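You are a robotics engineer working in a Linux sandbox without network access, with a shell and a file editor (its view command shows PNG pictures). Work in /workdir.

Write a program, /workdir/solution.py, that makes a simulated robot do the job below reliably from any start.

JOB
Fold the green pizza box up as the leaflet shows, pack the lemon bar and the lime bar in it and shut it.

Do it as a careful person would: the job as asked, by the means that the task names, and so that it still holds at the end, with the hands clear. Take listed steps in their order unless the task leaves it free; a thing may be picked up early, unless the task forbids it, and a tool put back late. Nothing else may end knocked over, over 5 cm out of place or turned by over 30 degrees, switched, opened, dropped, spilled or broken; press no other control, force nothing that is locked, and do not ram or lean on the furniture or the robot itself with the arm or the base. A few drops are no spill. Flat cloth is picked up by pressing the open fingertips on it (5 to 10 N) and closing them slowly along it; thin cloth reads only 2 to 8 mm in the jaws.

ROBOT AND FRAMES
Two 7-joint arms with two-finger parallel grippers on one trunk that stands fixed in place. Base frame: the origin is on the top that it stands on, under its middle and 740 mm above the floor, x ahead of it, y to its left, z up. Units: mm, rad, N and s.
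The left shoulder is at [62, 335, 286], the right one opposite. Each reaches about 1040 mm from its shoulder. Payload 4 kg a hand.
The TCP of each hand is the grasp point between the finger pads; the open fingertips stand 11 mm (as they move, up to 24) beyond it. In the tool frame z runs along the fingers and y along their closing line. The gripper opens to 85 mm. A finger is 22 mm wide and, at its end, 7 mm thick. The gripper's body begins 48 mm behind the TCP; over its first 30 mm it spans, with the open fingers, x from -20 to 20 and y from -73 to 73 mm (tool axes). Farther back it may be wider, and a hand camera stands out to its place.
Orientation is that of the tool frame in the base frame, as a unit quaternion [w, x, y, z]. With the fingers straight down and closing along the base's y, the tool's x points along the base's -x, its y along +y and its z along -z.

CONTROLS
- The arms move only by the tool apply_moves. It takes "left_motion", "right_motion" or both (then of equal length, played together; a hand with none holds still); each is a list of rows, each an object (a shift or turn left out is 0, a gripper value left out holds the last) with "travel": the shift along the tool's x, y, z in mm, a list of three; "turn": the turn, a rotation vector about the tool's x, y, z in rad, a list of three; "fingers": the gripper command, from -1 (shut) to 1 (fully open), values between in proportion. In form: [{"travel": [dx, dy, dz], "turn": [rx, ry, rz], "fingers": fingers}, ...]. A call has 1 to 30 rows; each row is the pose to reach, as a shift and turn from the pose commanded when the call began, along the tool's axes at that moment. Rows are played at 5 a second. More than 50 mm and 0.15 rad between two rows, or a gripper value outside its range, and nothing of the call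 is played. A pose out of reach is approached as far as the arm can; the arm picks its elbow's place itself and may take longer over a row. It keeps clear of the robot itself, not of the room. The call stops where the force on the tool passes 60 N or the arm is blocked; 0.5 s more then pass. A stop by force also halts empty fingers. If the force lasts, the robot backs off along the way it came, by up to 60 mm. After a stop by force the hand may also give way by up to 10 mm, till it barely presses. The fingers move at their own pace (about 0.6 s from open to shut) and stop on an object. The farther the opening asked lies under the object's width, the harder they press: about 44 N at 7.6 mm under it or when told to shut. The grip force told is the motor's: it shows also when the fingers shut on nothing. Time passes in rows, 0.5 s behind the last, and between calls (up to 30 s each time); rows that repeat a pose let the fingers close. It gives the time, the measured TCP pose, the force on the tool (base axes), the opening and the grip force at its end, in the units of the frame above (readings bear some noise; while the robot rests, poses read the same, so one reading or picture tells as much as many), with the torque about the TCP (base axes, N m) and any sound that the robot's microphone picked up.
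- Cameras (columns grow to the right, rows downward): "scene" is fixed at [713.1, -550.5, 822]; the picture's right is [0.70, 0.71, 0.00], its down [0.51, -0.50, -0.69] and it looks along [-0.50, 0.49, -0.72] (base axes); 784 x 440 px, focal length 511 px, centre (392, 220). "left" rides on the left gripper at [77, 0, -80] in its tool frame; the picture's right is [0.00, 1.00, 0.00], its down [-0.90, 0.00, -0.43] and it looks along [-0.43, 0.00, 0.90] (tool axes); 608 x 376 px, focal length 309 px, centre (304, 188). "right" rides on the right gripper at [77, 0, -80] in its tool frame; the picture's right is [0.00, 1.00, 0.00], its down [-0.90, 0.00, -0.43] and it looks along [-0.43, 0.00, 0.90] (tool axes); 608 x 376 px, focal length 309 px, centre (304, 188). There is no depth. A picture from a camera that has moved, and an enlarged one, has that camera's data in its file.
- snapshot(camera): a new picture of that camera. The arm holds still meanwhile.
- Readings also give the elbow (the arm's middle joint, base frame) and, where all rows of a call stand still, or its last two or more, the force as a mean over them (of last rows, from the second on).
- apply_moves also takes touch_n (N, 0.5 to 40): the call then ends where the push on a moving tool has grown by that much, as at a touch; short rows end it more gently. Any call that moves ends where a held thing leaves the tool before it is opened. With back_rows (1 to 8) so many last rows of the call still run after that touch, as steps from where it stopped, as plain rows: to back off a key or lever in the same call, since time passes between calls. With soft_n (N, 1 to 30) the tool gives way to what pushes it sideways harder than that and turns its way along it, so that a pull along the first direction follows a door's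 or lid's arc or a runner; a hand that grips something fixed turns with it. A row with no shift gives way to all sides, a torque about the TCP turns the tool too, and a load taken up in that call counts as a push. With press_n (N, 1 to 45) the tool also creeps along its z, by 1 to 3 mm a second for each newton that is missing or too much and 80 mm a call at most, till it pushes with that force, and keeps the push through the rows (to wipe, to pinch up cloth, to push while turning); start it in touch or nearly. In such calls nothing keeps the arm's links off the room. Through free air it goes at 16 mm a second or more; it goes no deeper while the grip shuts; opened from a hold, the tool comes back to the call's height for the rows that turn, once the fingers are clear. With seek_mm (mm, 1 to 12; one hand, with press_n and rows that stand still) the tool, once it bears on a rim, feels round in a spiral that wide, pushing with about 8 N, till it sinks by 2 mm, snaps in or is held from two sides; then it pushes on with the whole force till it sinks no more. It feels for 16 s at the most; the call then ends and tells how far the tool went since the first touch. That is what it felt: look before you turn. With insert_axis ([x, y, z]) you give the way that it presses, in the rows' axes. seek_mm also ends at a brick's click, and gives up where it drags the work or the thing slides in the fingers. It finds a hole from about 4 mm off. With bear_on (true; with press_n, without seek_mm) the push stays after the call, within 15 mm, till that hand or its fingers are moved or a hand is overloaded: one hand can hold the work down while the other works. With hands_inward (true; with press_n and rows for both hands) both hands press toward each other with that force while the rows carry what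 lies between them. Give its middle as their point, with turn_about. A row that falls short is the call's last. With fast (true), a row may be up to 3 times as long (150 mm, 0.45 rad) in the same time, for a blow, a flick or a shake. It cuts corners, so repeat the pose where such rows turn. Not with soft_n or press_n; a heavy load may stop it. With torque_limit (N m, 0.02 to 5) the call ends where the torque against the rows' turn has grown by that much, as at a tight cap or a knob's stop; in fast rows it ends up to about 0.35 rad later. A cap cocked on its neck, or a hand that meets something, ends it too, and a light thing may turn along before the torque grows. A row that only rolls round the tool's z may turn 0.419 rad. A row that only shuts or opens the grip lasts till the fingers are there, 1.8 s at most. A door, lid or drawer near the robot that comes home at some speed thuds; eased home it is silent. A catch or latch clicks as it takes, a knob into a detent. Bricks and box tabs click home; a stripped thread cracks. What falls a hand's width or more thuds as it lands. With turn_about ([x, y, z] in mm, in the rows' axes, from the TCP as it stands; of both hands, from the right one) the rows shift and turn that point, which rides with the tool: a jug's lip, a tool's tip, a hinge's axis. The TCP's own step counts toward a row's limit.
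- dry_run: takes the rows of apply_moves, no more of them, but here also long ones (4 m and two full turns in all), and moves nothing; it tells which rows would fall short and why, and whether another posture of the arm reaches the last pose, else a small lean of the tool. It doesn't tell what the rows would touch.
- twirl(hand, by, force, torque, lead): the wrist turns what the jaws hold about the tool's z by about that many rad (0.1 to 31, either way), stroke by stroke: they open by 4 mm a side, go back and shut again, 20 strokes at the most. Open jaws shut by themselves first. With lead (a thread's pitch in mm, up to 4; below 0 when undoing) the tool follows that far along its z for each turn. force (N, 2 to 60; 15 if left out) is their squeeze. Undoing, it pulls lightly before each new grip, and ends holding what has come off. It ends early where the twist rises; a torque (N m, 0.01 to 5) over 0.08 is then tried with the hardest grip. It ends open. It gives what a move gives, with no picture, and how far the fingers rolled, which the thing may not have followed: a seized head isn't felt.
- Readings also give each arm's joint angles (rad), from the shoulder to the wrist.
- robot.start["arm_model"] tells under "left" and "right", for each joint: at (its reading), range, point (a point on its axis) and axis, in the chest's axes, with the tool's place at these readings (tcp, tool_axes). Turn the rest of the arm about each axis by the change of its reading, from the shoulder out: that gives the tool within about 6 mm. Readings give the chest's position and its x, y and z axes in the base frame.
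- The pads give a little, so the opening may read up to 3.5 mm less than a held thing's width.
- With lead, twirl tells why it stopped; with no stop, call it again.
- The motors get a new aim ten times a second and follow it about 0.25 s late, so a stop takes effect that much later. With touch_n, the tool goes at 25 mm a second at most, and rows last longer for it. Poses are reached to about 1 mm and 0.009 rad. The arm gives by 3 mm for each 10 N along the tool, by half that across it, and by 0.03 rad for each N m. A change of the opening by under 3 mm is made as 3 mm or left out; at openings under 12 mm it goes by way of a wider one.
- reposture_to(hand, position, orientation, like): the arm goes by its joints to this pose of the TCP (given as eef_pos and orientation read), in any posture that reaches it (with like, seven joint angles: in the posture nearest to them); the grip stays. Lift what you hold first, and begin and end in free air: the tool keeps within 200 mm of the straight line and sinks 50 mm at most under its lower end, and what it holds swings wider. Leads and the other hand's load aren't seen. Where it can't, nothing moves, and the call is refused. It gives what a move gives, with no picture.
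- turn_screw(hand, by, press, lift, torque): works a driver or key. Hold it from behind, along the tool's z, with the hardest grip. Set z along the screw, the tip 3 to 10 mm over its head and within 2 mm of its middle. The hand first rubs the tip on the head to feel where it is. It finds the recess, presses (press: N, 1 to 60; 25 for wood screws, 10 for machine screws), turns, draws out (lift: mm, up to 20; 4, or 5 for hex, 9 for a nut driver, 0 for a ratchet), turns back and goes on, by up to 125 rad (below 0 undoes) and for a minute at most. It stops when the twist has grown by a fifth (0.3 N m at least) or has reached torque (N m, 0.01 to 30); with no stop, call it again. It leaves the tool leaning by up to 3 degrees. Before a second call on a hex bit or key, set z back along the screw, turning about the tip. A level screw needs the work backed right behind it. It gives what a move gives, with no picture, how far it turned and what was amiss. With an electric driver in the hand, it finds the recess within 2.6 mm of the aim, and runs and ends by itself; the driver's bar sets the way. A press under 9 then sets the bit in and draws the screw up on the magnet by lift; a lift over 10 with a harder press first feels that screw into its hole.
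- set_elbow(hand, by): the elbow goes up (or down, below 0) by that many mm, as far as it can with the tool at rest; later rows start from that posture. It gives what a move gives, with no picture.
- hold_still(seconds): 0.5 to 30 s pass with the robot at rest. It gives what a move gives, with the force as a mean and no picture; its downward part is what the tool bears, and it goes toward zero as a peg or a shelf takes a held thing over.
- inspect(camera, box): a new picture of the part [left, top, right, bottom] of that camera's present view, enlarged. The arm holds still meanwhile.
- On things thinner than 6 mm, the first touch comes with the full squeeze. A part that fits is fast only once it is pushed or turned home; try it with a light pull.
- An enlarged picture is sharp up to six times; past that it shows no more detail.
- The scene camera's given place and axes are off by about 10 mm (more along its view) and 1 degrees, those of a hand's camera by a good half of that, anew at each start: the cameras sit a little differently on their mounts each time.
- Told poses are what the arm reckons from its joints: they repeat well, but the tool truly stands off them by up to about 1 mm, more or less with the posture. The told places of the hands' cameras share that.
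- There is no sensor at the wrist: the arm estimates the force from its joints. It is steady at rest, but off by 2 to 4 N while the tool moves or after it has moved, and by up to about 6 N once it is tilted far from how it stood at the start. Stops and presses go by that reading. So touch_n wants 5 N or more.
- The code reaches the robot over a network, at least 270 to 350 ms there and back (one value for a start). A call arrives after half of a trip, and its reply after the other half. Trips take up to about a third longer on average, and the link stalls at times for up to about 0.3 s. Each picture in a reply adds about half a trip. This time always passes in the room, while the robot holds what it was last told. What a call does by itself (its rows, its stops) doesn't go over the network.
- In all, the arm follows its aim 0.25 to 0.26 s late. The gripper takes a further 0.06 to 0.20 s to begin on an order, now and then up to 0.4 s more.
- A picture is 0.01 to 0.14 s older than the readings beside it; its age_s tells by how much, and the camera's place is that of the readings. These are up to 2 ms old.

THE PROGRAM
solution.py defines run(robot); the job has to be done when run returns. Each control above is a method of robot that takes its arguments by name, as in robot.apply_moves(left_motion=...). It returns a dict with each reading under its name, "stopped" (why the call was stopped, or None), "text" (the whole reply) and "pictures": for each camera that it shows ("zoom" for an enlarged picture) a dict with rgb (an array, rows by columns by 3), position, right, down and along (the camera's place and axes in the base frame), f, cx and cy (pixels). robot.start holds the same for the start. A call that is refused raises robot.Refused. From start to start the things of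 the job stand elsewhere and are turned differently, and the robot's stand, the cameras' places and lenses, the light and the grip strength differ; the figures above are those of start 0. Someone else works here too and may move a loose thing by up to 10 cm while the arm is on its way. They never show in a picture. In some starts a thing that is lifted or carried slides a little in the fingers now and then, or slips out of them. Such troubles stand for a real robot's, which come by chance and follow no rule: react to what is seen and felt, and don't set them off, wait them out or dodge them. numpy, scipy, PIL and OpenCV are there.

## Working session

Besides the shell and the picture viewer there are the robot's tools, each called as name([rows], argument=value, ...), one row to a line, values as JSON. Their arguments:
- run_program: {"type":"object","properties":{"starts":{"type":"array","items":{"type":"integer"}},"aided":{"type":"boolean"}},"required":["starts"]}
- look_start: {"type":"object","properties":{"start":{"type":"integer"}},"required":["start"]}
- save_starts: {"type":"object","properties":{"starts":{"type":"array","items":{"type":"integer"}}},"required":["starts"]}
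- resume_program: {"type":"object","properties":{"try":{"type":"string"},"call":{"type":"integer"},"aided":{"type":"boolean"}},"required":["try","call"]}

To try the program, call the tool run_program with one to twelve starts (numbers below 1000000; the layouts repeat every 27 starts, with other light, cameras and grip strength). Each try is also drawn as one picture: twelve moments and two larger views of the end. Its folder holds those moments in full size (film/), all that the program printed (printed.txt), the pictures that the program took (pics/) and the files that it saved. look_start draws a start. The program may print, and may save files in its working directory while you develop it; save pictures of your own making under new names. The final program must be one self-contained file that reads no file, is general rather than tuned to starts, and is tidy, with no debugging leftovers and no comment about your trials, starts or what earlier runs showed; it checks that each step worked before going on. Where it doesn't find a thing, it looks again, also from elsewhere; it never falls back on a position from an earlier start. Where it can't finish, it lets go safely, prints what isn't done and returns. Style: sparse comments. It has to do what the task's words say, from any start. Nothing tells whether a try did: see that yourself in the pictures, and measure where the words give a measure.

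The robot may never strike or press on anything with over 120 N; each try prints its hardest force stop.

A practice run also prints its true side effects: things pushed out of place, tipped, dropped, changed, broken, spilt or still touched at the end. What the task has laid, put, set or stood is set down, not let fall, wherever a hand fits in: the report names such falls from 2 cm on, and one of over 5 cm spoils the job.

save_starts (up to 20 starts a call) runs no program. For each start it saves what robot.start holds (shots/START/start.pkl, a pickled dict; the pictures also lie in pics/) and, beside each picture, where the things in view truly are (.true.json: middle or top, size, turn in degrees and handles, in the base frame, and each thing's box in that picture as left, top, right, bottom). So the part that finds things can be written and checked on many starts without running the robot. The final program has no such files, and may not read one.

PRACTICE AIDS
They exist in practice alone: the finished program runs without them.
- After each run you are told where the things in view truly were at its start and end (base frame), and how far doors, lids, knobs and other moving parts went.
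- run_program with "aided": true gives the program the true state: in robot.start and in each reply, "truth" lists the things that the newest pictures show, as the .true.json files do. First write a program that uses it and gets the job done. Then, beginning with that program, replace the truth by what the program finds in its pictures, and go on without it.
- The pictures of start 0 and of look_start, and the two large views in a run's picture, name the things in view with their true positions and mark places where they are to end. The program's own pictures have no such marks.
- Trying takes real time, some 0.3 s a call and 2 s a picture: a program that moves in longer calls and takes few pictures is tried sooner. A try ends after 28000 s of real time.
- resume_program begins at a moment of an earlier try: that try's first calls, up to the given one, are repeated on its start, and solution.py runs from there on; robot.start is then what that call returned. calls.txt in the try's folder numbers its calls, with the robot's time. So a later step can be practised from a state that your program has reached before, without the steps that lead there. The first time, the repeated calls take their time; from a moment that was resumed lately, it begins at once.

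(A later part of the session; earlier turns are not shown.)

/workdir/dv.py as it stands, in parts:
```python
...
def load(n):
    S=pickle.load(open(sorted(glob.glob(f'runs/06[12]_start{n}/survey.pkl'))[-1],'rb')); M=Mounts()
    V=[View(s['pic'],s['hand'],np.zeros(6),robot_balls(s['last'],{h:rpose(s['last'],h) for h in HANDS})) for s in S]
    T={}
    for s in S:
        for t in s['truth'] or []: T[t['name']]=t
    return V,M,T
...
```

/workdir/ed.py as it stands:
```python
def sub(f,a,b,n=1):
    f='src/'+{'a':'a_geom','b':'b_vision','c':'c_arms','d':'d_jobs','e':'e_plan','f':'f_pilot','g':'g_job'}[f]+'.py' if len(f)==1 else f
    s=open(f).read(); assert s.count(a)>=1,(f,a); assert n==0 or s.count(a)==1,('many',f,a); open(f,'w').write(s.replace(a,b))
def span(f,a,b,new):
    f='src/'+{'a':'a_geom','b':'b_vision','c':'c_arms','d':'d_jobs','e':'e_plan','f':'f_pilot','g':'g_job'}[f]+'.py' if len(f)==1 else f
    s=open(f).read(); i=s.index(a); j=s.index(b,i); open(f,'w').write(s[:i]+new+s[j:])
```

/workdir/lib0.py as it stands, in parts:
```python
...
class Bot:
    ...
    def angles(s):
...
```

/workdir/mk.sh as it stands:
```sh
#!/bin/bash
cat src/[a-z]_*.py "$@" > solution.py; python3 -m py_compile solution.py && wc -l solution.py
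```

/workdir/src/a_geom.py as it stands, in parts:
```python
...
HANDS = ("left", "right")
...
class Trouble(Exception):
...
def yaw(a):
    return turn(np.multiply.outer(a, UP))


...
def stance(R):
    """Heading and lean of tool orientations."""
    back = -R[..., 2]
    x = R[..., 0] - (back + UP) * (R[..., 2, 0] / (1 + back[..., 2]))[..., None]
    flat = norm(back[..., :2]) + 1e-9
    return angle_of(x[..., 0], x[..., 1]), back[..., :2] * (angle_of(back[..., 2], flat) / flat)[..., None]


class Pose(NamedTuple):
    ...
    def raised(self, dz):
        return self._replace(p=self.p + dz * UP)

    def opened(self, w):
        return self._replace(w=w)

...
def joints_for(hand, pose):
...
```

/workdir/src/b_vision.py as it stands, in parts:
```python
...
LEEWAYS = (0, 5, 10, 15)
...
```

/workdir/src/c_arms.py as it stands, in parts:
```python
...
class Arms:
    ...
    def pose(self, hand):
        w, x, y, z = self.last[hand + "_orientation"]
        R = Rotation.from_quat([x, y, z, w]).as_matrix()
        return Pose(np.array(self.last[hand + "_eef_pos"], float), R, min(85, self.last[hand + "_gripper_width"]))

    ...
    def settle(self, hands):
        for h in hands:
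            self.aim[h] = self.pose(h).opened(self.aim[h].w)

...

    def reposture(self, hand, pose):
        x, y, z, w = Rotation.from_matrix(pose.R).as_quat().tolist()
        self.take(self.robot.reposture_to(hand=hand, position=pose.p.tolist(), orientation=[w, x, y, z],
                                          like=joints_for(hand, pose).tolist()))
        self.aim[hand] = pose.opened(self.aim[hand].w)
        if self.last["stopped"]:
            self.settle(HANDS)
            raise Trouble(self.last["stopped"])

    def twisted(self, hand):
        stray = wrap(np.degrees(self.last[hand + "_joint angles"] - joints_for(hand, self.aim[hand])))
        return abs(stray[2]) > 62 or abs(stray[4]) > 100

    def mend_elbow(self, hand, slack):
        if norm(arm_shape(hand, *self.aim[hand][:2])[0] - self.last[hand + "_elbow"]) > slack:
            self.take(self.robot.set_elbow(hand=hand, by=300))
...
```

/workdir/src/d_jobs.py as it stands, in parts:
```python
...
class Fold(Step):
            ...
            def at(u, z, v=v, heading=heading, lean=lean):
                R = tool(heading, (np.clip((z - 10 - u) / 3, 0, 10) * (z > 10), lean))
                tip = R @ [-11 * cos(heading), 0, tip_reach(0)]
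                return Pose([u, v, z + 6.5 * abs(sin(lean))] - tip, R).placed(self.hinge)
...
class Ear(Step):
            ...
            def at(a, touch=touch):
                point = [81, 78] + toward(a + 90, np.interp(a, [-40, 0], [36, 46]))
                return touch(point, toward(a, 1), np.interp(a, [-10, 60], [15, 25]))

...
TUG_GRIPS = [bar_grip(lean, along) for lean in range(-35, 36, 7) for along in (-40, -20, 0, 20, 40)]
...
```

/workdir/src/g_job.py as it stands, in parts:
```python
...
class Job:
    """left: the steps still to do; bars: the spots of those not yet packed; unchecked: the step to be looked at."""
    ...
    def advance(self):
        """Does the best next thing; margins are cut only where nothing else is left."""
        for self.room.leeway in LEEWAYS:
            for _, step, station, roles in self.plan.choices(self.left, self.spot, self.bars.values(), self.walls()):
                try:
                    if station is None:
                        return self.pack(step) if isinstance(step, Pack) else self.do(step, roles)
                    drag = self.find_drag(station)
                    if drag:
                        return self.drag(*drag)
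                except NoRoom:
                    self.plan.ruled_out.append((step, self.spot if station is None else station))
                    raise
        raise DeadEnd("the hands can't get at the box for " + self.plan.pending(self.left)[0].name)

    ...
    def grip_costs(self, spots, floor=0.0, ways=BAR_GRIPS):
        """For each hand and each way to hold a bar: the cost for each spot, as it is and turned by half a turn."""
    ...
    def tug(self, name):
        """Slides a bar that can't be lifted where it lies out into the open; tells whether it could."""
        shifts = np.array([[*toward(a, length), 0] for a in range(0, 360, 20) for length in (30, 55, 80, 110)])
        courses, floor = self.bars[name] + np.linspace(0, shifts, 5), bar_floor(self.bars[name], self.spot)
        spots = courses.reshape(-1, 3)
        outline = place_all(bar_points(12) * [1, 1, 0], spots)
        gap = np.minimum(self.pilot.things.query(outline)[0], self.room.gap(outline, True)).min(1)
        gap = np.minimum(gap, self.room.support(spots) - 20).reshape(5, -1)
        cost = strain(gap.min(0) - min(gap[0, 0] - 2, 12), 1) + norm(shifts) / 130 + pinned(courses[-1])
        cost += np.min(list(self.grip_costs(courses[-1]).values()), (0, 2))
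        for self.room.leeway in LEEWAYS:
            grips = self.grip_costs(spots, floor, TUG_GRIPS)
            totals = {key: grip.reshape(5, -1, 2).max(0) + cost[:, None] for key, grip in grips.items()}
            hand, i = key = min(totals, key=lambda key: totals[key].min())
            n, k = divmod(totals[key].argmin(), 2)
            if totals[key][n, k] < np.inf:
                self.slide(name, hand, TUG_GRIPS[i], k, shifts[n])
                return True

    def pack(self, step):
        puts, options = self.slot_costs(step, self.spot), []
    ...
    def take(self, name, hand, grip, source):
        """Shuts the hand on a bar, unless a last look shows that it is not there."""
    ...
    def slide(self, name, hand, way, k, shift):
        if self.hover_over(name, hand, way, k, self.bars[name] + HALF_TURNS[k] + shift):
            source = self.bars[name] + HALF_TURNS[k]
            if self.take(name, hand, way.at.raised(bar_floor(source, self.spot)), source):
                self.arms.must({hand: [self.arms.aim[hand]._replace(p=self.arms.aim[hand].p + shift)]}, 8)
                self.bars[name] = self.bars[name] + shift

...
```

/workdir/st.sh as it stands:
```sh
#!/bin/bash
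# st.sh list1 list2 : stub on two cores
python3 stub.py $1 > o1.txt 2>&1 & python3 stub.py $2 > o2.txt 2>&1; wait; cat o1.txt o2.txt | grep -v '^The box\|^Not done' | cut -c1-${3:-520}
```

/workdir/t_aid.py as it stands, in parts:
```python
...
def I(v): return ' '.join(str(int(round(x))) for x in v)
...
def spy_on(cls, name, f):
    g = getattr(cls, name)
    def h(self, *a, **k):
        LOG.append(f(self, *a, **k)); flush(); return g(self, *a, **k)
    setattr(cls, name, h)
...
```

```bash
cd /workdir && python3 - <<'E'
from ed import *
sub('g','''        for self.room.leeway in LEEWAYS:
            grips = self.grip_costs(spots, floor, TUG_GRIPS)''','''        usual = self.room.leeway
        for self.room.leeway in LEEWAYS:
            grips = self.grip_costs(spots, floor, TUG_GRIPS)''')
sub('g','''                self.slide(name, hand, TUG_GRIPS[i], k, shifts[n])
                return True
''','''                self.slide(name, hand, TUG_GRIPS[i], k, shifts[n])
                return True
        self.room.leeway = usual
''')
E
n=$(grep -n "it found no way" runs/103_start1049/log.txt | head -1 | cut -d: -f1); sed -n "$((n-14)),$((n+75))p" runs/103_start1049/log.txt | cut -c1-230
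```

```text
  #97 238s hold_ |l F(-2 0 33) |r F(0 4 -2) 
  #98 240s apply |l F(-2 0 33) |r*6 p(184 -41 49) w0/30 F(0 2 -1)  T: e--=90
  #99 243s apply |l F(-2 -1 33) |r*8 p(115 16 58) w0/30 F(0 2 -2) 
  #100 245s apply |l F(-2 0 33) |r*6 p(116 17 57) w0/30 F(-1 1 0)  T: s-=89
  #101 246s apply |l*4 p(207 133 135) w0/31 F(1 -2 0) |r*4 p(115 15 144) w0/31 F(0 1 -1) 
  ~ (211 87 12) sh0.90 d1.5 e--=91±1
SEE Ear e-- e--=91 err([ 0.2 -0.5 -0.5]) 
DO Ear e++ try0 box(211 87 12) left:(124 82 40) h-90 l(12 0) right:(0 -125 27) h0 l(0 0)
  #105 254s apply |l*12 p(317 193 143) w0/30 F(1 0 -1) |r*12 p(236 -35 144) w0/29 F(1 1 -1) 
  #106 257s set_e |l F(0 -1 0) |r F(1 1 -1) left hand out of reach, approached as far as the arm can: row 1
  MEND left 148->8
  #107 259s set_e |l F(0 -1 0) |r F(-1 2 0) right hand out of reach, approached as far as the arm can: row 1
  MEND right 225->78
  #109 265s apply |l*22 p(400 486 329) w0/31 F(1 -2 2) |r*22 p(401 -485 329) w0/31 F(0 1 0) 
TROUBLE it found no way there; nothing moved @_answer<call<call<reposture<bring
  ~ (211 89 12) sh0.91 d3.1 
  SEE  err([-0.4  0.8 -0.5]) 
DO Ear e+- try0 box(211 89 12) left:(121 -84 40) h180 l(0 -12) right:(-47 0 29) h180 l(-12 0)
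  #dry right hand would fall short: row 25, 26, 27, 28 (row 25: joint 6, 7 at its end (1 is at the shoulder); short by 19.0 mm and 0.122 rad; another posture of the arm reaches the last pose)
  #113 269s set_e |l F(1 -2 2) |r F(0 1 0) right hand out of reach, approached as far as the arm can: row 1
  MEND right 30->30
  #dry right hand would fall short: row 25, 26, 27, 28 (row 25: joint 6, 7 at its end (1 is at the shoulder); short by 19.0 mm and 0.122 rad; another posture of the arm reaches the last pose)
BERTH 25
  #dry right hand would fall short: row 25, 26, 27, 28 (row 25: joint 6, 7 at its end (1 is at the shoulder); short by 19.0 mm and 0.122 rad; another posture of the arm reaches the last pose)
  #116 271s set_e |l F(1 -2 2) |r F(0 1 0) right hand out of reach, approached as far as the arm can: row 1
  MEND right 30->30
  #dry right hand would fall short: row 25, 26, 27, 28 (row 25: joint 6, 7 at its end (1 is at the shoulder); short by 19.0 mm and 0.122 rad; another posture of the arm reaches the last pose)
BERTH 50
  #dry right hand would fall short: row 25, 26, 27, 28 (row 25: joint 6, 7 at its end (1 is at the shoulder); short by 19.0 mm and 0.122 rad; another posture of the arm reaches the last pose)
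  #119 273s set_e |l F(1 -2 2) |r F(0 1 0) right hand out of reach, approached as far as the arm can: row 1
  MEND right 30->30
  #dry right hand would fall short: row 25, 26, 27, 28 (row 25: joint 6, 7 at its end (1 is at the shoulder); short by 19.0 mm and 0.122 rad; another posture of the arm reaches the last pose)
BERTH 75
  #dry right hand would fall short: row 21, 22, 23, 24, 25, 26, 27, 28 (row 21: joint 6, 7 at its end (1 is at the shoulder); short by 5.0 mm and 0.14 rad; another posture of the arm reaches the last pose)
  #122 276s set_e |l F(1 -2 2) |r F(0 1 0) right hand out of reach, approached as far as the arm can: row 1
  MEND right 30->30
  #dry right hand would fall short: row 21, 22, 23, 24, 25, 26, 27, 28 (row 21: joint 6, 7 at its end (1 is at the shoulder); short by 5.0 mm and 0.14 rad; another posture of the arm reaches the last pose)
TROUBLE the arms are in each other's way @fly<bring<approach<do<h
  ~ (210 89 12) sh0.93 d3.1 
  SEE  err([-0.6  0.8 -0.4]) 
DO Ear e+- try0 box(210 89 12) right:(121 -84 40) h180 l(0 -12) left:(-47 0 29) h180 l(-12 0)
  #dry right hand would fall short: row 23, 24, 25, 26, 27, 28 (row 23: joint 6, 7 at its end (1 is at the shoulder); short by 5.0 mm and 0.052 rad; another posture of the arm reaches the last pose)
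  #127 281s set_e |l F(1 -2 2) |r F(0 2 0) right hand out of reach, approached as far as the arm can: row 1
  MEND right 30->30
  #dry right hand would fall short: row 23, 24, 25, 26, 27, 28 (row 23: joint 6, 7 at its end (1 is at the shoulder); short by 5.0 mm and 0.052 rad; another posture of the arm reaches the last pose)
BERTH 25
  #130 287s apply |l*19 p(310 362 145) w0/30 F(2 -2 0) |r*19 p(196 -165 142) w0/30 F(-1 2 1) 
  #131 289s set_e |l F(2 -2 0) |r F(-1 0 0) right hand out of reach, approached as far as the arm can: row 1
  MEND right 88->57
  #133 293s apply |l*16 p(164 79 146) w0/30 F(2 0 1) |r F(-1 0 0) 
  #dry right hand would fall short: row 15, 16, 17, 18, 19, 20, 21, 22, 23, 24 (row 15: joint 6, 7 at its end (1 is at the shoulder); short by 5.0 mm and 0.052 rad; another posture of the arm reaches the las
  #135 294s set_e |l F(2 0 1) |r F(-1 0 0) left hand out of reach, approached as far as the arm can: row 1
  MEND left 44->44
  #136 296s set_e |l F(2 0 1) |r F(-1 0 0) right hand out of reach, approached as far as the arm can: row 1
  MEND right 56->56
  #dry right hand would fall short: row 15, 16, 17, 18, 19, 20, 21, 22, 23, 24 (row 15: joint 6, 7 at its end (1 is at the shoulder); short by 5.0 mm and 0.052 rad; another posture of the arm reaches the las
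BERTH 50
  #139 297s apply |l*1 p(164 79 143) w0/31 F(1 -1 2) |r F(-1 0 0) 
  #dry right hand would fall short: row 15, 16, 17, 18, 19, 20, 21, 22, 23, 24 (row 15: joint 6, 7 at its end (1 is at the shoulder); short by 5.0 mm and 0.052 rad; another posture of the arm reaches the las
  #141 299s set_e |l F(1 -1 2) |r F(-1 0 0) left hand out of reach, approached as far as the arm can: row 1
  MEND left 45->46
  #142 300s set_e |l F(1 -1 2) |r F(-1 0 0) right hand out of reach, approached as far as the arm can: row 1
  MEND right 56->56
  #dry right hand would fall short: row 15, 16, 17, 18, 19, 20, 21, 22, 23, 24 (row 15: joint 6, 7 at its end (1 is at the shoulder); short by 5.0 mm and 0.052 rad; another posture of the arm reaches the las
BERTH 75
  #dry right hand would fall short: row 15, 16, 17, 18, 19, 20, 21, 22, 23, 24 (row 15: joint 6, 7 at its end (1 is at the shoulder); short by 5.0 mm and 0.052 rad; another posture of the arm reaches the las
  #145 301s set_e |l F(1 -1 2) |r F(-1 0 0) left hand out of reach, approached as far as the arm can: row 1
  MEND left 46->46
  #146 302s set_e |l F(1 -1 2) |r F(-1 0 0) right hand out of reach, approached as far as the arm can: row 1
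  MEND right 56->56
  #dry right hand would fall short: row 15, 16, 17, 18, 19, 20, 21, 22, 23, 24 (row 15: joint 6, 7 at its end (1 is at the shoulder); short by 5.0 mm and 0.052 rad; another posture of the arm reaches the las
TROUBLE the arms are in each other's way @fly<bring<approach<do<h
  ~ (212 87 11) sh0.87 d1.5 
  SEE  err([ 0.9 -1.2 -0.6]) 
DO Ear e-+ try0 box(212 87 11) right:(-121 82 40) h135 l(-8 -8) left:(47 0 29) h0 l(12 0)
  #151 312s apply |l*27 p(258 96 144) w0/30 F(1 -2 2) |r F(-1 0 0) 
  #153 317s apply |l F(1 -2 1) |r*18 p(77 143 144) w0/31 F(0 1 -1) 
  #154 318s set_e |l F(1 -2 1) |r F(-2 1 -1) right hand out of reach, approached as far as the arm can: row 1
  MEND right 304->305
  #dry right hand would fall short: row 4, 5, 6, 7, 8, 9, 10, 11, 12, 13, 14, 15, 16 (row 4: joint 6, 7 at its end (1 is at the shoulder); short by 22.0 mm and 0.0 rad; another posture of the arm reaches the
  #156 320s set_e |l F(1 -2 1) |r F(-2 1 -2) right hand out of reach, approached as far as the arm can: row 1
  MEND right 305->305
  #dry right hand would fall short: row 4, 5, 6, 7, 8, 9, 10, 11, 12, 13, 14, 15, 16 (row 4: joint 6, 7 at its end (1 is at the shoulder); short by 22.0 mm and 0.0 rad; another posture of the arm reaches the
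BERTH 25
  #dry right hand would fall short: row 4, 5, 6, 7, 8, 9, 10, 11, 12, 13, 14, 15, 16 (row 4: joint 6, 7 at its end (1 is at the shoulder); short by 22.0 mm and 0.0 rad; another posture of the arm reaches the
  #159 322s set_e |l F(1 -2 1) |r F(-2 1 -1) right hand out of reach, approached as far as the arm can: row 1
  MEND right 305->305
  #dry right hand would fall short: row 4, 5, 6, 7, 8, 9, 10, 11, 12, 13, 14, 15, 16 (row 4: joint 6, 7 at its end (1 is at the shoulder); short by 22.0 mm and 0.0 rad; another posture of the arm reaches the
BERTH 50
  #dry right hand would fall short: row 4, 5, 6, 7, 8, 9, 10, 11, 12, 13, 14, 15, 16 (row 4: joint 6, 7 at its end (1 is at the shoulder); short by 22.0 mm and 0.0 rad; another posture of the arm reaches the
```

```bash
cd /workdir && n=$(grep -n "it found no way" runs/103_start1049/log.txt | head -1 | cut -d: -f1); sed -n "$((n+75)),$((n+110))p" runs/103_start1049/log.txt | grep -v "#dry\|set_e" | cut -c1-200; grep -n "reposture" runs/103_start1049/calls.txt | cut -c1-330; python3 - <<'E'
import pickle,numpy as np
np.set_printoptions(precision=2,suppress=True,linewidth=200)
for s in pickle.load(open('runs/103_start1049/shots.pkl','rb')):
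    if 60<s['call']<200: print(s['call'],np.array(s['last']['right_joint angles']),np.round(s['last']['right_eef_pos']),np.array(s['last']['left_joint angles']))
E
grep -c "repos" runs/09[3-6]*/log.txt runs/103*/log.txt | awk -F: '{printf "%s ", $2}'; grep -l "found no way" runs/*/log.txt
```

```text
  MEND right 305->305
BERTH 75
  MEND right 305->305
TROUBLE the arms are in each other's way @fly<bring<approach<do<h
  ~ (212 88 12) sh0.92 d1.4 
  SEE  err([ 1.4  0.1 -0.3]) 
DO Ear e++ try0 box(212 88 12) left:(121 82 40) h-135 l(8 -8) right:(-5 -125 29) h0 l(-12 0)
  #170 333s apply |l*19 p(315 193 144) w0/31 F(1 -2 1) |r F(-2 1 -1) 
  MEND right 305->305
  #173 339s apply |l F(1 -2 1) |r*19 p(232 -36 145) w0/30 F(1 2 0) 
  MEND right 200->53
  #176 349s apply |l*28 p(402 484 330) w0/31 F(1 -2 2) |r*28 p(400 -485 330) w0/30 F(0 1 -1) 
  #177 365s repos |l F(1 -2 2) |r F(-1 3 0) 
  #179 369s apply |l*10 p(315 270 239) w0/31 F(2 -1 0) |r*10 p(238 -359 144) w0/31 F(-1 1 -1) 
  #181 374s apply |l*19 p(314 194 143) w0/31 F(1 -1 2) |r*19 p(232 -36 145) w0/30 F(1 3 -2) 
  ~ (211 87 12) sh0.96 d1.5 
  SEE  err([ 0.4 -0.9 -0.4]) 
  #185 378s apply |l F(1 -1 2) |r*7 p(233 -36 28) w0/29 F(0 2 13) 
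  #186 379s apply |l F(1 -1 2) |r*5 p(233 -37 28) w0/28 F(0 0 30) 
  ~ confirm [ 0.3  0.2 -0. ] sh0.91 d1.5
  #189 382s apply |l*5 p(315 188 40) w0/30 F(1 -3 2) |r F(0 0 31) 
  #190 388s apply |l*25 p(253 136 50) w0/30 F(0 -1 0) |r F(-1 -4 32)  T: s+=83 e++=165 box(207 86 13)
  #191 392s hold_ |l F(0 -1 0) |r F(-1 -4 31) 
  #192 394s apply |l*7 p(243 209 49) w0/31 F(1 -4 1) |r F(-1 -4 31)  T: e++=95 box(208 86 13)
  #193 396s apply |l*8 p(313 150 58) w0/30 F(2 -1 2) |r F(-1 -4 32) 
  #194 398s apply |l*6 p(313 150 59) w0/30 F(0 -1 1) |r F(-1 -4 31)  T: s+=84
  #195 400s apply |l*4 p(313 150 145) w0/31 F(0 0 0) |r*4 p(232 -36 133) w0/30 F(-1 1 0)  T: box(207 86 13)
  ~ (208 85 13) sh0.94 d1.5 e++=95±1
2:2 5.4 s reposture_to
3:3 21.1 s reposture_to
177:177 365.2 s reposture_to
68 [ 1.49  0.49 -0.12  1.78  0.07  0.87  1.71] [ 58. 107. 146.] [ 0.59  0.39 -0.47  2.04  0.28  0.94 -1.45]
73 [ 1.49  0.49 -0.12  1.78  0.07  0.87  1.71] [ 58. 107. 146.] [ 0.72  0.66 -0.32  2.15  0.49  0.58 -1.65]
83 [ 1.45  0.5  -0.14  1.78  0.08  0.86  1.73] [ 69. 109. 144.] [ 0.61  0.42 -0.45  2.06  0.3   0.89 -1.46]
89 [ 1.85  0.18  0.61  2.36 -0.43  0.49 -0.69] [111. -19. 145.] [ 0.18  0.28 -0.64  2.25 -0.02  0.78 -1.  ]
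94 [ 1.85  0.18  0.61  2.36 -0.43  0.49 -0.69] [110. -19. 144.] [ 0.43  0.61 -0.39  2.4   0.18  0.29 -1.15]
103 [ 0.41  0.58 -1.29  2.22 -2.27 -0.7   1.08] [115.  15. 144.] [ 0.21  0.29 -0.61  2.28 -0.01  0.72 -1.  ]
111 [-0.8   0.19 -0.45  1.6  -3.06 -1.38  2.28] [ 401. -485.  329.] [-0.15  0.16  0.34  1.62 -0.06  1.37  0.86]
125 [-0.8   0.19 -0.45  1.6  -3.06 -1.38  2.28] [ 401. -485.  329.] [-0.15  0.16  0.34  1.62 -0.06  1.37  0.86]
149 [ 0.18  0.21 -0.8   2.35 -2.93 -0.75  2.48] [ 196. -165.  143.] [ 0.96  0.23 -0.53  2.3   0.5   0.73  1.07]
168 [ 0.84  1.03 -1.48  1.83 -1.86 -1.37  3.06] [ 78. 143. 144.] [ 0.78  0.33  0.1   2.1  -0.26  0.87 -0.69]
183 [ 0.86  0.28 -0.41  2.2   0.51  0.63 -1.45] [232. -36. 145.] [ 0.26  0.38 -0.32  2.06  0.15  0.95  1.48]
188 [ 1.22  0.58  0.04  2.34  1.    0.18 -1.97] [233. -37.  28.] [ 0.26  0.38 -0.32  2.06  0.15  0.95  1.48]
197 [ 0.9   0.31 -0.36  2.22  0.53  0.59 -1.48] [232. -36. 133.] [ 0.37  0.41 -0.32  1.99  0.13  0.97  1.4 ]
2 2 2 2 2 2 2 2 2 3 2 2 2 2 2 2 2 3 2 3 2 2 2 2 3 2 3 4 3 2 2 2 3 2 runs/103_start1049/log.txt
```

```bash
cd /workdir && cat rs.py | head -30; sed -n 105,112p runs/103_start1049/calls.txt; cat > t_rep.py <<'E'


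def run(robot):
    arms = Arms(robot); h = 'right'
    print(np.round(robot.start[h + '_joint angles'], 2), [j['range'] for j in robot.start['arm_model'][h]['joints']] if 'joints' in robot.start['arm_model'][h] else robot.start['arm_model'][h])
    q = arms.aim[h]
    V = [('same', q), ('same2', q), ('yaw45', q._replace(R=yaw(45) @ q.R)), ('yaw-45', q._replace(R=yaw(-45) @ q.R)), ('up60', q.raised(60)), ('down60', q.raised(-60))]
    for name, g in V:
        try:
            t = arms.last['time']; arms.reposture(h, g); print(name, 'ok', arms.last['time'] - t, np.round(arms.last[h + '_joint angles'], 2)); break
        except robot.Refused as e: print(name, e)
E
./mk.sh t_rep.py
```

```text
# rs.py RUN:CALL:STAGE[:snippet] ... : patch that restores the job's state for resume_program
import sys,pickle,base64,zlib
ALL={}
for arg in sys.argv[1:]:
    run,call,stage,*snip=arg.split(':',3); call=int(call)
    S=[s for s in pickle.load(open(f'runs/{run}/shots.pkl','rb')) if s['call']<=call][-1]
    st={k:S[k] for k in ('mounts','trust','spot','angles','bars')}; st['room']=pickle.load(open(f'runs/{run}/room.pkl','rb')); st['stage']=stage; st['snip']=''.join(snip)
    t=float([l for l in open(f'runs/{run}/calls.txt') if l.split()[0]==str(call)][0].split()[1]); ALL[t]=st
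    print(run,t,S['call'],S['spot'].round(),{k:round(v) for k,v in S['angles'].items() if isinstance(k,str)})
open('t_res.py','w').write(f'''
import base64, zlib
ALL = pickle.loads(zlib.decompress(base64.b64decode({base64.b64encode(zlib.compress(pickle.dumps(ALL)))!r})))
def survey(self):
    ST = ALL[min(ALL, key=lambda t: abs(t - self.arms.last['time']))]; pickle.dump(ST['room'], open('room.pkl', 'wb'))
    self.room = Room.__new__(Room); self.room.build(ST['room']['height']); self.room.table = ST['room']['table']
    self.mounts.errors, self.mounts.trust, self.spot, self.angles, self.bars = (ST[k] for k in ('mounts', 'trust', 'spot', 'angles', 'bars'))
    steps = list(itertools.chain(*self.order)); k = [type(s).__name__ + (short(s.panel) if hasattr(s, 'panel') else '') for s in steps].index(ST['stage'])
    self.left = frozenset(steps[k:]); step = steps[k]
    for h in HANDS: self.arms.aim[h] = self.arms.aim[h].opened(0 if self.arms.width(h) < 3 else round(self.arms.width(h)))
    self.plan, self.pilot = Plan(self.room, self.spot, self.order), Pilot(self.arms, self.room)
    self.unchecked = Step(); self.plan.reckon(self.bars.values()); self.note_things()
    exec(ST['snip'])
Job.survey = survey
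''')
105 253.7 s apply_moves
106 256.6 s set_elbow
107 258.9 s set_elbow
108 259.2 s dry_run
109 265.2 s apply_moves
110 265.8 s snapshot
111 266.3 s snapshot
112 268.2 s dry_run
2253 solution.py
```

resume_program(try="103_start1049", call=109, aided=true)

```text
start 1049: the program ran to its end; ended at 277 s after 2 calls; force stops 0; side effects: none; picture: runs/104_start1049/film.png
truly, at the start (base frame, mm): green pizza box middle [179.0, 78.0, 2.0], turned 36.0 degrees; lemon bar middle [-1.0, -163.0, 10.0], turned 154.0 degrees; green pizza box inside top [178.0, 79.0, 3.0], turned 36.0 degrees; lime bar middle [140.0, -189.0, 10.0], turned 177.0 degrees; leaflet middle [477.0, 81.0, 133.0], turned -91.0 degrees; green pizza box right front ear middle [324.0, 49.0, 2.0], turned to -0.0 degrees (shut 90.0, open 0.0); green pizza box inner wall middle [275.0, -56.0, 2.0], turned to 0.0 degrees (shut 90.0, open 0.0); green pizza box wall top middle [258.0, -33.0, 2.0], turned to -0.0 degrees (shut 90.0, open 0.0); green pizza box front wall middle [241.0, -10.0, 2.0], turned to -0.0 degrees (shut 90.0, open 0.0); green pizza box right side middle [262.0, 137.0, 2.0], turned to -0.0 degrees (shut 90.0, open 0.0); loaf tin middle [495.0, -280.0, 35.0], turned -84.0 degrees; green pizza box left front ear middle [158.0, -69.0, 2.0], turned to -0.0 degrees (shut 90.0, open 0.0); green pizza box right back ear middle [200.0, 224.0, 2.0], turned to 0.0 degrees (shut 90.0, open 0.0); green pizza box left side middle [96.0, 18.0, 2.0], turned to -0.0 degrees (shut 90.0, open 0.0); green pizza box back wall middle [117.0, 165.0, 2.0], turned to -0.0 degrees (shut 90.0, open 0.0); green pizza box left back ear middle [34.0, 105.0, 2.0], turned to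 0.0 degrees (shut 90.0, open 0.0)
truly, at the end (base frame, mm): green pizza box middle [211.0, 88.0, 2.0], turned 12.0 degrees; lemon bar middle [-1.0, -163.0, 10.0], turned 154.0 degrees; green pizza box inside top [211.0, 90.0, 3.0], turned 12.0 degrees; lime bar middle [140.0, -189.0, 10.0], turned 177.0 degrees; pot of basil middle [495.0, 600.0, 125.0], turned -70.0 degrees; loaf tin middle [495.0, -280.0, 35.0], turned -84.0 degrees; green pizza box right lid wing middle [259.0, 315.0, 2.0], turned to 0.0 degrees (shut 90.0, open 0.0); green pizza box right back ear middle [284.0, 206.0, 27.0], turned to -38.5 degrees (shut 90.0, open 0.0); green pizza box lid middle [169.0, 293.0, 2.0], turned to -0.2 degrees (shut 90.0, open 0.0)
truly, parts that move: green pizza box right front ear turns from 90 (shut) to 0 (open) degrees: -0 at the start, -71.4 to 0.1 on the way, -38.5 at the end; green pizza box inner wall turns from 90 (shut) to 0 (open) degrees: 0 at the start, 0 to 0 on the way, -0 at the end; green pizza box wall top turns from 90 (shut) to 0 (open) degrees: -0 at the start, -0 to -0 on the way, 0 at the end; green pizza box front wall turns from 90 (shut) to 0 (open) degrees: -0 at the start, -0 to 0.1 on the way, -0 at the end; green pizza box right side turns from 90 (shut) to 0 (open) degrees: -0 at the start, -0.1 to 158.7 on the way, 89.5 at the end; green pizza box left front ear turns from 90 (shut) to 0 (open) degrees: -0 at the start, -68.4 to 158.4 on the way, 90.4 at the end; green pizza box right back ear turns from 90 (shut) to 0 (open) degrees: 0 at the start, -71.3 to 0.2 on the way, -38.5 at the end; green pizza box left side turns from 90 (shut) to 0 (open) degrees: -0 at the start, -0.1 to 157.8 on the way, 89.2 at the end
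[-0.8   0.19 -0.45  1.6  -3.06 -1.38  2.28] {'at': [0.06545, 0.31311, 0.6901, 1.71758, -0.21223, 1.187, -2.46109], 'range': [[-3.05433, 3.05433], [-2.19911, 2.19911], [-3.05433, 3.05433], [0.03491, 2.53073], [-3.05433, 3.05433], [-2.04204, 2.04204], [-3.05433, 3.05433]], 'point': [[60.0, -330.0, -128.3], [60.4, -335.4, 0.0], [125.4, -337.5, 200.2], [193.6, -328.1, 399.1], [347.3, -444.6, 319.9], [423.8, -506.4, 280.2], [423.8, -506.3, 112.8]], 'axis': [[0.0, 0.0, 1.0], [-0.0654, 0.9979, 0.0], [-0.3074, -0.0202, -0.9514], [0.554, 0.8091, -0.1961], [-0.7205, 0.5839, 0.3741], [0.6294, 0.7771, -0.0007], [0.0002, 0.0007, 1.0]], 'slides': [False, False, False, False, False, False, False], 'tcp': [423.8, -506.5, -29.3], 'tool_axes': [[-1.0, 0.0004, 0.0002], [0.0004, 1.0, -0.0007], [-0.0002, -0.0007, -1.0]]}
same it found no way there; nothing moved
same2 ok 11.800000000000011 [-0.43  0.16  0.01  1.61 -0.    1.37 -0.77]
```

```bash
cd /workdir && python3 - <<'E'
from ed import *
span('c','''    def reposture(self''','''    def twisted''','''    def reposture(self, hand, pose):
        x, y, z, w = Rotation.from_matrix(pose.R).as_quat().tolist()
        for _ in range(8):
            with contextlib.suppress(self.robot.Refused):
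                self.take(self.robot.reposture_to(hand=hand, position=pose.p.tolist(), orientation=[w, x, y, z],
                                                  like=joints_for(hand, pose).tolist()))
                break
        else:
            raise Trouble("the arm finds no way into its usual posture")
        self.aim[hand] = pose.opened(self.aim[hand].w)
        if self.last["stopped"]:
            self.settle(HANDS)
            raise Trouble(self.last["stopped"])

''')
E
n=$(grep -n "^DO LowerLid" runs/103_start147/log.txt | head -1 | cut -d: -f1); sed -n "$n,\$p" runs/103_start147/log.txt | cut -c1-200; sed -n '/^class LowerLid/,$p' src/d_jobs.py | tail -48
```

```text
DO LowerLid try0 box(233 43 180) right:(-126 199 153) h180 l(-12 0) left:(126 199 153) h0 l(12 0)
  #409 822s apply |l F(-1 -2 0) |r*26 p(357 -157 207) w0/28 F(-4 -2 1) 
  #411 830s apply |l*26 p(104 -152 206) w0/25 F(-2 -1 0) |r F(-3 -1 0) 
  ~ (233 44 180) sh0.70 d1.5 
  SEE  err([-1.1  0.4  0.5]) 
  #415 833s apply |l*2 p(106 -153 153) w0/26 F(-2 0 1) |r*2 p(357 -155 152) w0/28 F(-3 -1 0) 
  #416 835s apply |l*6 p(148 -154 153) w0/25 F(-4 1 0) |r*6 p(315 -155 153) w0/28 F(2 -2 -1)  T: w-=103 back=38 w+=99 box(234 45 180) lemon(235 63 0)(0, 13.0)
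  #417 842s apply |l*30 p(151 94 115) w0/26 F(-3 -1 2) |r*30 p(316 92 114) w0/28 F(1 0 1)  T: w-=99 lid=49 e++=90 w+=97 box(233 53 178) lemon(235 72 -2)(0, 13.0) lime(232 5 -2)(0, 13.0)
  #418 844s apply |l*4 p(151 100 81) w0/26 F(-4 -1 1) |r*4 p(316 98 79) w0/28 F(-1 -2 1)  T: w-=96 lid=61 w+=95
  #419 850s hold_ |l F(-4 0 1) |r F(0 -2 1) 
  #420 852s apply |l*4 p(122 100 82) w0/26 F(-3 -3 -1) |r*4 p(345 98 80) w0/28 F(-3 -2 1)  T: w-=89 w+=88
  #421 853s apply |l*2 p(122 100 145) w0/26 F(-2 -1 0) |r*2 p(345 98 144) w0/28 F(-3 -1 0) 
STANDBACK False set()
  #423 857s apply |l*15 p(247 14 330) w0/26 F(-2 0 -1) |r*15 p(459 -47 330) w0/28 F(-3 -2 1)  T: back=90
  #424 860s set_e |l F(-2 0 -1) |r F(-4 -1 -1) right hand out of reach, approached as far as the arm can: row 1
  MEND right 94->33
  ~ (232 52 179) sh0.79 d1.8 back=89±0 lid=62±1
SEE LowerLid back=89 lid=62 err([-1.1 -0.6  0.7]) 
DO PressLid try0 box(232 52 179) left:(0 -23 143) h0 l(0 0)
  #428 865s apply |l*5 p(232 48 197) w0/26 F(-2 1 1) |r*5 p(459 -47 330) w0/27 F(-4 -1 -1) 
  ~ (233 53 178) sh0.74 d1.7 
  SEE  err([-0.5 -0.5  0.4]) 
  #432 873s apply |l*20 p(233 92 74) w0/26 F(-2 0 2) |r F(-4 -1 -1)  T: w-=88 lid=91
  #433 879s hold_ |l F(-2 0 0) |r F(-4 -1 -1) 
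  #434 881s apply |l*3 p(233 91 85) w0/26 F(-2 1 -1) |r F(-4 -1 -1) 
  #435 882s apply |l*2 p(233 91 144) w0/26 F(-3 2 -2) |r F(-4 -1 -1) 
STANDBACK False set()
  #437 887s apply |l*17 p(310 60 240) w0/26 F(-1 -1 1) |r*17 p(455 -160 330) w0/28 F(-4 -1 0) 
  ~ (232 53 179) sh0.75 d1.7 lid=85±0
SEE PressLid lid=85 err([-1.  -0.2  0.5]) lid:-6
DO PressLid try1 box(232 53 179) right:(0 -23 143) h0 l(0 0)
  #441 894s apply |l*21 p(486 169 143) w0/26 F(-4 -1 -1) |r*21 p(232 49 197) w0/28 F(-2 -3 1) 
  #442 897s set_e |l F(-1 0 1) |r F(-1 -3 1) left hand out of reach, approached as far as the arm can: row 1
  MEND left 120->23
  #443 899s set_e |l F(-1 0 1) |r F(-3 -1 2) right hand out of reach, approached as far as the arm can: row 1
  MEND right 98->16
  #445 902s apply |l*7 p(459 46 330) w0/25 F(-1 -1 -1) |r F(-3 -1 2) 
  ~ (233 53 178) sh0.52 d1.6 
  SEE  err([-0.4  0.3  0.4]) 
  #449 910s apply |l F(-1 0 0) |r*20 p(234 94 74) w0/28 F(-2 -1 1) 
  #450 916s hold_ |l F(-1 0 0) |r F(-2 -1 1) 
  #451 918s apply |l F(-1 0 0) |r*3 p(234 94 86) w0/28 F(-2 0 0) 
  #452 919s apply |l F(-1 0 0) |r*2 p(234 94 144) w0/28 F(-4 0 0) 
STANDBACK False set()
  #454 922s apply |l F(-2 0 0) |r*8 p(99 34 330) w0/28 F(-3 0 0) 
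  #456 925s apply |l*7 p(309 60 240) w0/26 F(-2 -1 0) |r F(-4 -1 1) 
  ~ (232 53 178) sh0.74 d1.7 lid=92±1
SEE PressLid lid=92 err([-0.5  0.1  0.4]) 
END real 1407s

        back, lid = angles["back"], angles.get("lid", 0)
        both(30, (110, back, lid))
        both(8, (66, back, lid))
        both(11, *[(66, *point) for point in self.COURSE if point[0] + point[1] > back + lid + 4])
        hands[0].arms.wait(5)
        both(8, (95, *self.COURSE[-1]))

    def done(self, angles):
        return angles.get("back", 0) + angles.get("lid", 0) > 135


class PressLid(Step):
    """Presses the lid home with one finger."""
    name, watch, shapes = "shutting the lid", {"lid": (20, 95)}, [SHUT_BOX]
    result, seen_from_afar = {name: SHUT_BOX[name] for name in ("back", "lid", *WINGS)}, True

    def __init__(self):
        ways = []
        for R, cost in stances((12,)):
            def at(a, R=R):
                y, z = lid_point(90, a, 122, -CARD / 2)
                return tip_at(0, y, z + 8 * cos(a), R)
            ways.append(Way([at(40).raised(20), at(60), at(92)], at, cost))
        self.parts = [ways]

    def perform(self, angles, attempt, hand):
        hand.touch(18, 8, *map(hand.at, (50, 62, 70, 76, 82, 87, 90, 92)))
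        hand.arms.wait(5)
        hand.go(6, hand.pose().raised(12))

    def done(self, angles):
        return angles.get("back", 0) + angles.get("lid", 0) > 174

    def falls_back(self, angles):
        return angles.get("back", 0) + angles.get("lid", 0) < 135


def stages():
    """The leaflet's order; the steps of one stage may come in any order."""
    sides = [Fold(("side", sx), (SIDE_X * sx, 0, 90 - 90 * sx), WALL, {}, bend=165, least=86, lines=(-50, 0, 50),
                  holds=[(-121, -50), (-121, 0), (-121, 50), (-85, -62), (-85, 62)]) for sx in (-1, 1)]
    wings = [Fold(("wing", sx), (LID_X * sx, 215, 90 - 90 * sx), FLAP, TRAY, bend=110, least=52,
                  lines=sx * np.array([-20, 8, 35]), holds=[(-112, -45), (-112, 0), (-112, 45)]) for sx in (-1, 1)]
    flap = Fold("flap", (0, FLAP_Y, 90), FLAP, {**LID_READY, "flap": 0}, bend=175, least=96, lines=(-35, 0, 35),
                holds=[(-110, -35), (-110, 0), (-110, 35)])
    return [sides, [Ear(ear) for ear in EARS], [LiftFront()], [Roll()], [Lock()], wings, [flap],
            [RaiseBack()], [Pack(44)], [Pack(-19)], [LowerLid()], [PressLid()]]
```

```bash
cd /workdir && cat >> t_aid.py <<'E'
spy_on(Job, 'slide', lambda s, n, h, w, k, sh: f'SLIDE {n} {h} at({I(w.at.p)}) l({I(stance(w.at.R)[1])}) k{k} ({I(s.bars[n])}) by({I(sh)}) leeway{s.room.leeway}')
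E
cat > t_tug.py <<'E'
TUGGED = set()
TUG_GRIPS[:] = [w._replace(cost=0.2 * np.random.default_rng(i).random()) for i, w in enumerate(TUG_GRIPS) if abs(w.at.p[0]) > 25]
_pc, _sl = Job.pick_costs, Job.slide
def pick_costs(self, name):
    c = _pc(self, name)
    return {k: v + np.inf for k, v in c.items()} if name not in TUGGED and self.angles.get('back', 0) > 25 else c
def slide(self, name, *a):
    TUGGED.add(name); return _sl(self, name, *a)
Job.pick_costs, Job.slide = pick_costs, slide
E
./mk.sh t_aid.py t_tug.py; ./st.sh "2 3" "16 7" 900
```

```text
2367 solution.py
2 <4legs 2s> Fols1 dragl[165, 110, 12] <4legs 0s> Fols-1 Eare1 Eare-1 dragl[195, 0, 12] <7legs 0s> Eare-1 <3legs 0s> Eare1 Lif Rol Loc <4legs 1s> Folw1 dragl[210, -88, 0] <5legs 0s> <4legs 0s> Folw-1 Folala Rai carry:lemon,l[24, -194, -56]>[210, -44, 0] carry:lime,l[171, -292, -80]>[220, -280, 210] carry:lime,l[225, -277, 30]>[210, -107, 0] <4legs 1s> <3legs 0s> Low Pre | robot 689s calls 230 slack -6 cpu 58
3 <4legs 2s> Fols1 Fols-1 Eare-1 Eare-1 Eare1 dragl[225, 0, 180] carry:lemon,r[235, 181, -75]>[240, 300, 0] dragl[255, -44, 180] Eare1 <3legs 0s> Lif Rol Loc dragr[210, 88, 180] <5legs 0s> Folw-1 Folw1 Folala Rai carry:lemon,r[240, 300, -180]>[210, 44, 180] <3legs 0s> carry:lime,r[-3, 118, -6]>[0, 160, 180] carry:lime,r[6, 160, 0]>[210, 107, 180] Low Pre | robot 664s calls 222 slack -6 cpu 86
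16 <3legs 2s> Fols1 dragr[180, -132, 36] carry:lemon,l[58, -177, -86]>[-60, -220, 270] <5legs 0s> dragr[180, -132, 36] carry:lime,l[262, -209, 31]>[280, 520, 0] <9legs 2s> <7legs 3s> dragr[180, -132, 36] <4legs 0s> <3legs 0s> Fols-1 Eare1 Eare1 dragl[165, -44, 12] <4legs 1s> <3legs 0s> Eare-1 Eare-1 Lif <6legs 0s> Rol <6legs 0s> Loc dragr[240, -330, 12] Folw-1 Folw1 Folala Rai carry:lemon,l[-60, -218, 90]>[231, -287, 12] <6legs 1s> <6legs 1s> dragr[180, -66, 12] <3legs 0s> carry:lime,l[280, 520, -180]>[184, -85, 12] <4legs 0s> <6legs 6s> Low Pre | robot 818s calls 271 slack 5 cpu 55
7 <4legs 1s> Fols-1 dragl[150, -132, 228] <4legs 0s> Fols1 Eare1 Eare-1 dragl[165, -66, 180] carry:lemon,r[103, 99, 0]>[-40, 160, 120] <5legs 0s> dragl[165, -66, 180] <4legs 0s> Eare-1 <4legs 0s> Eare1 <3legs 0s> Lif Rol Loc dragr[165, 44, 168] <4legs 0s> Folw-1 <5legs 0s> Folw1 dragr[165, 66, 192] <5legs 0s> Folala Rai carry:lemon,r[-40, 160, -60]>[174, 23, 372] <3legs 0s> carry:lime,r[68, 199, 27]>[161, 85, 372] <3legs 0s> <3legs 0s> Low Pre | robot 746s calls 244 slack 6 cpu 36
```

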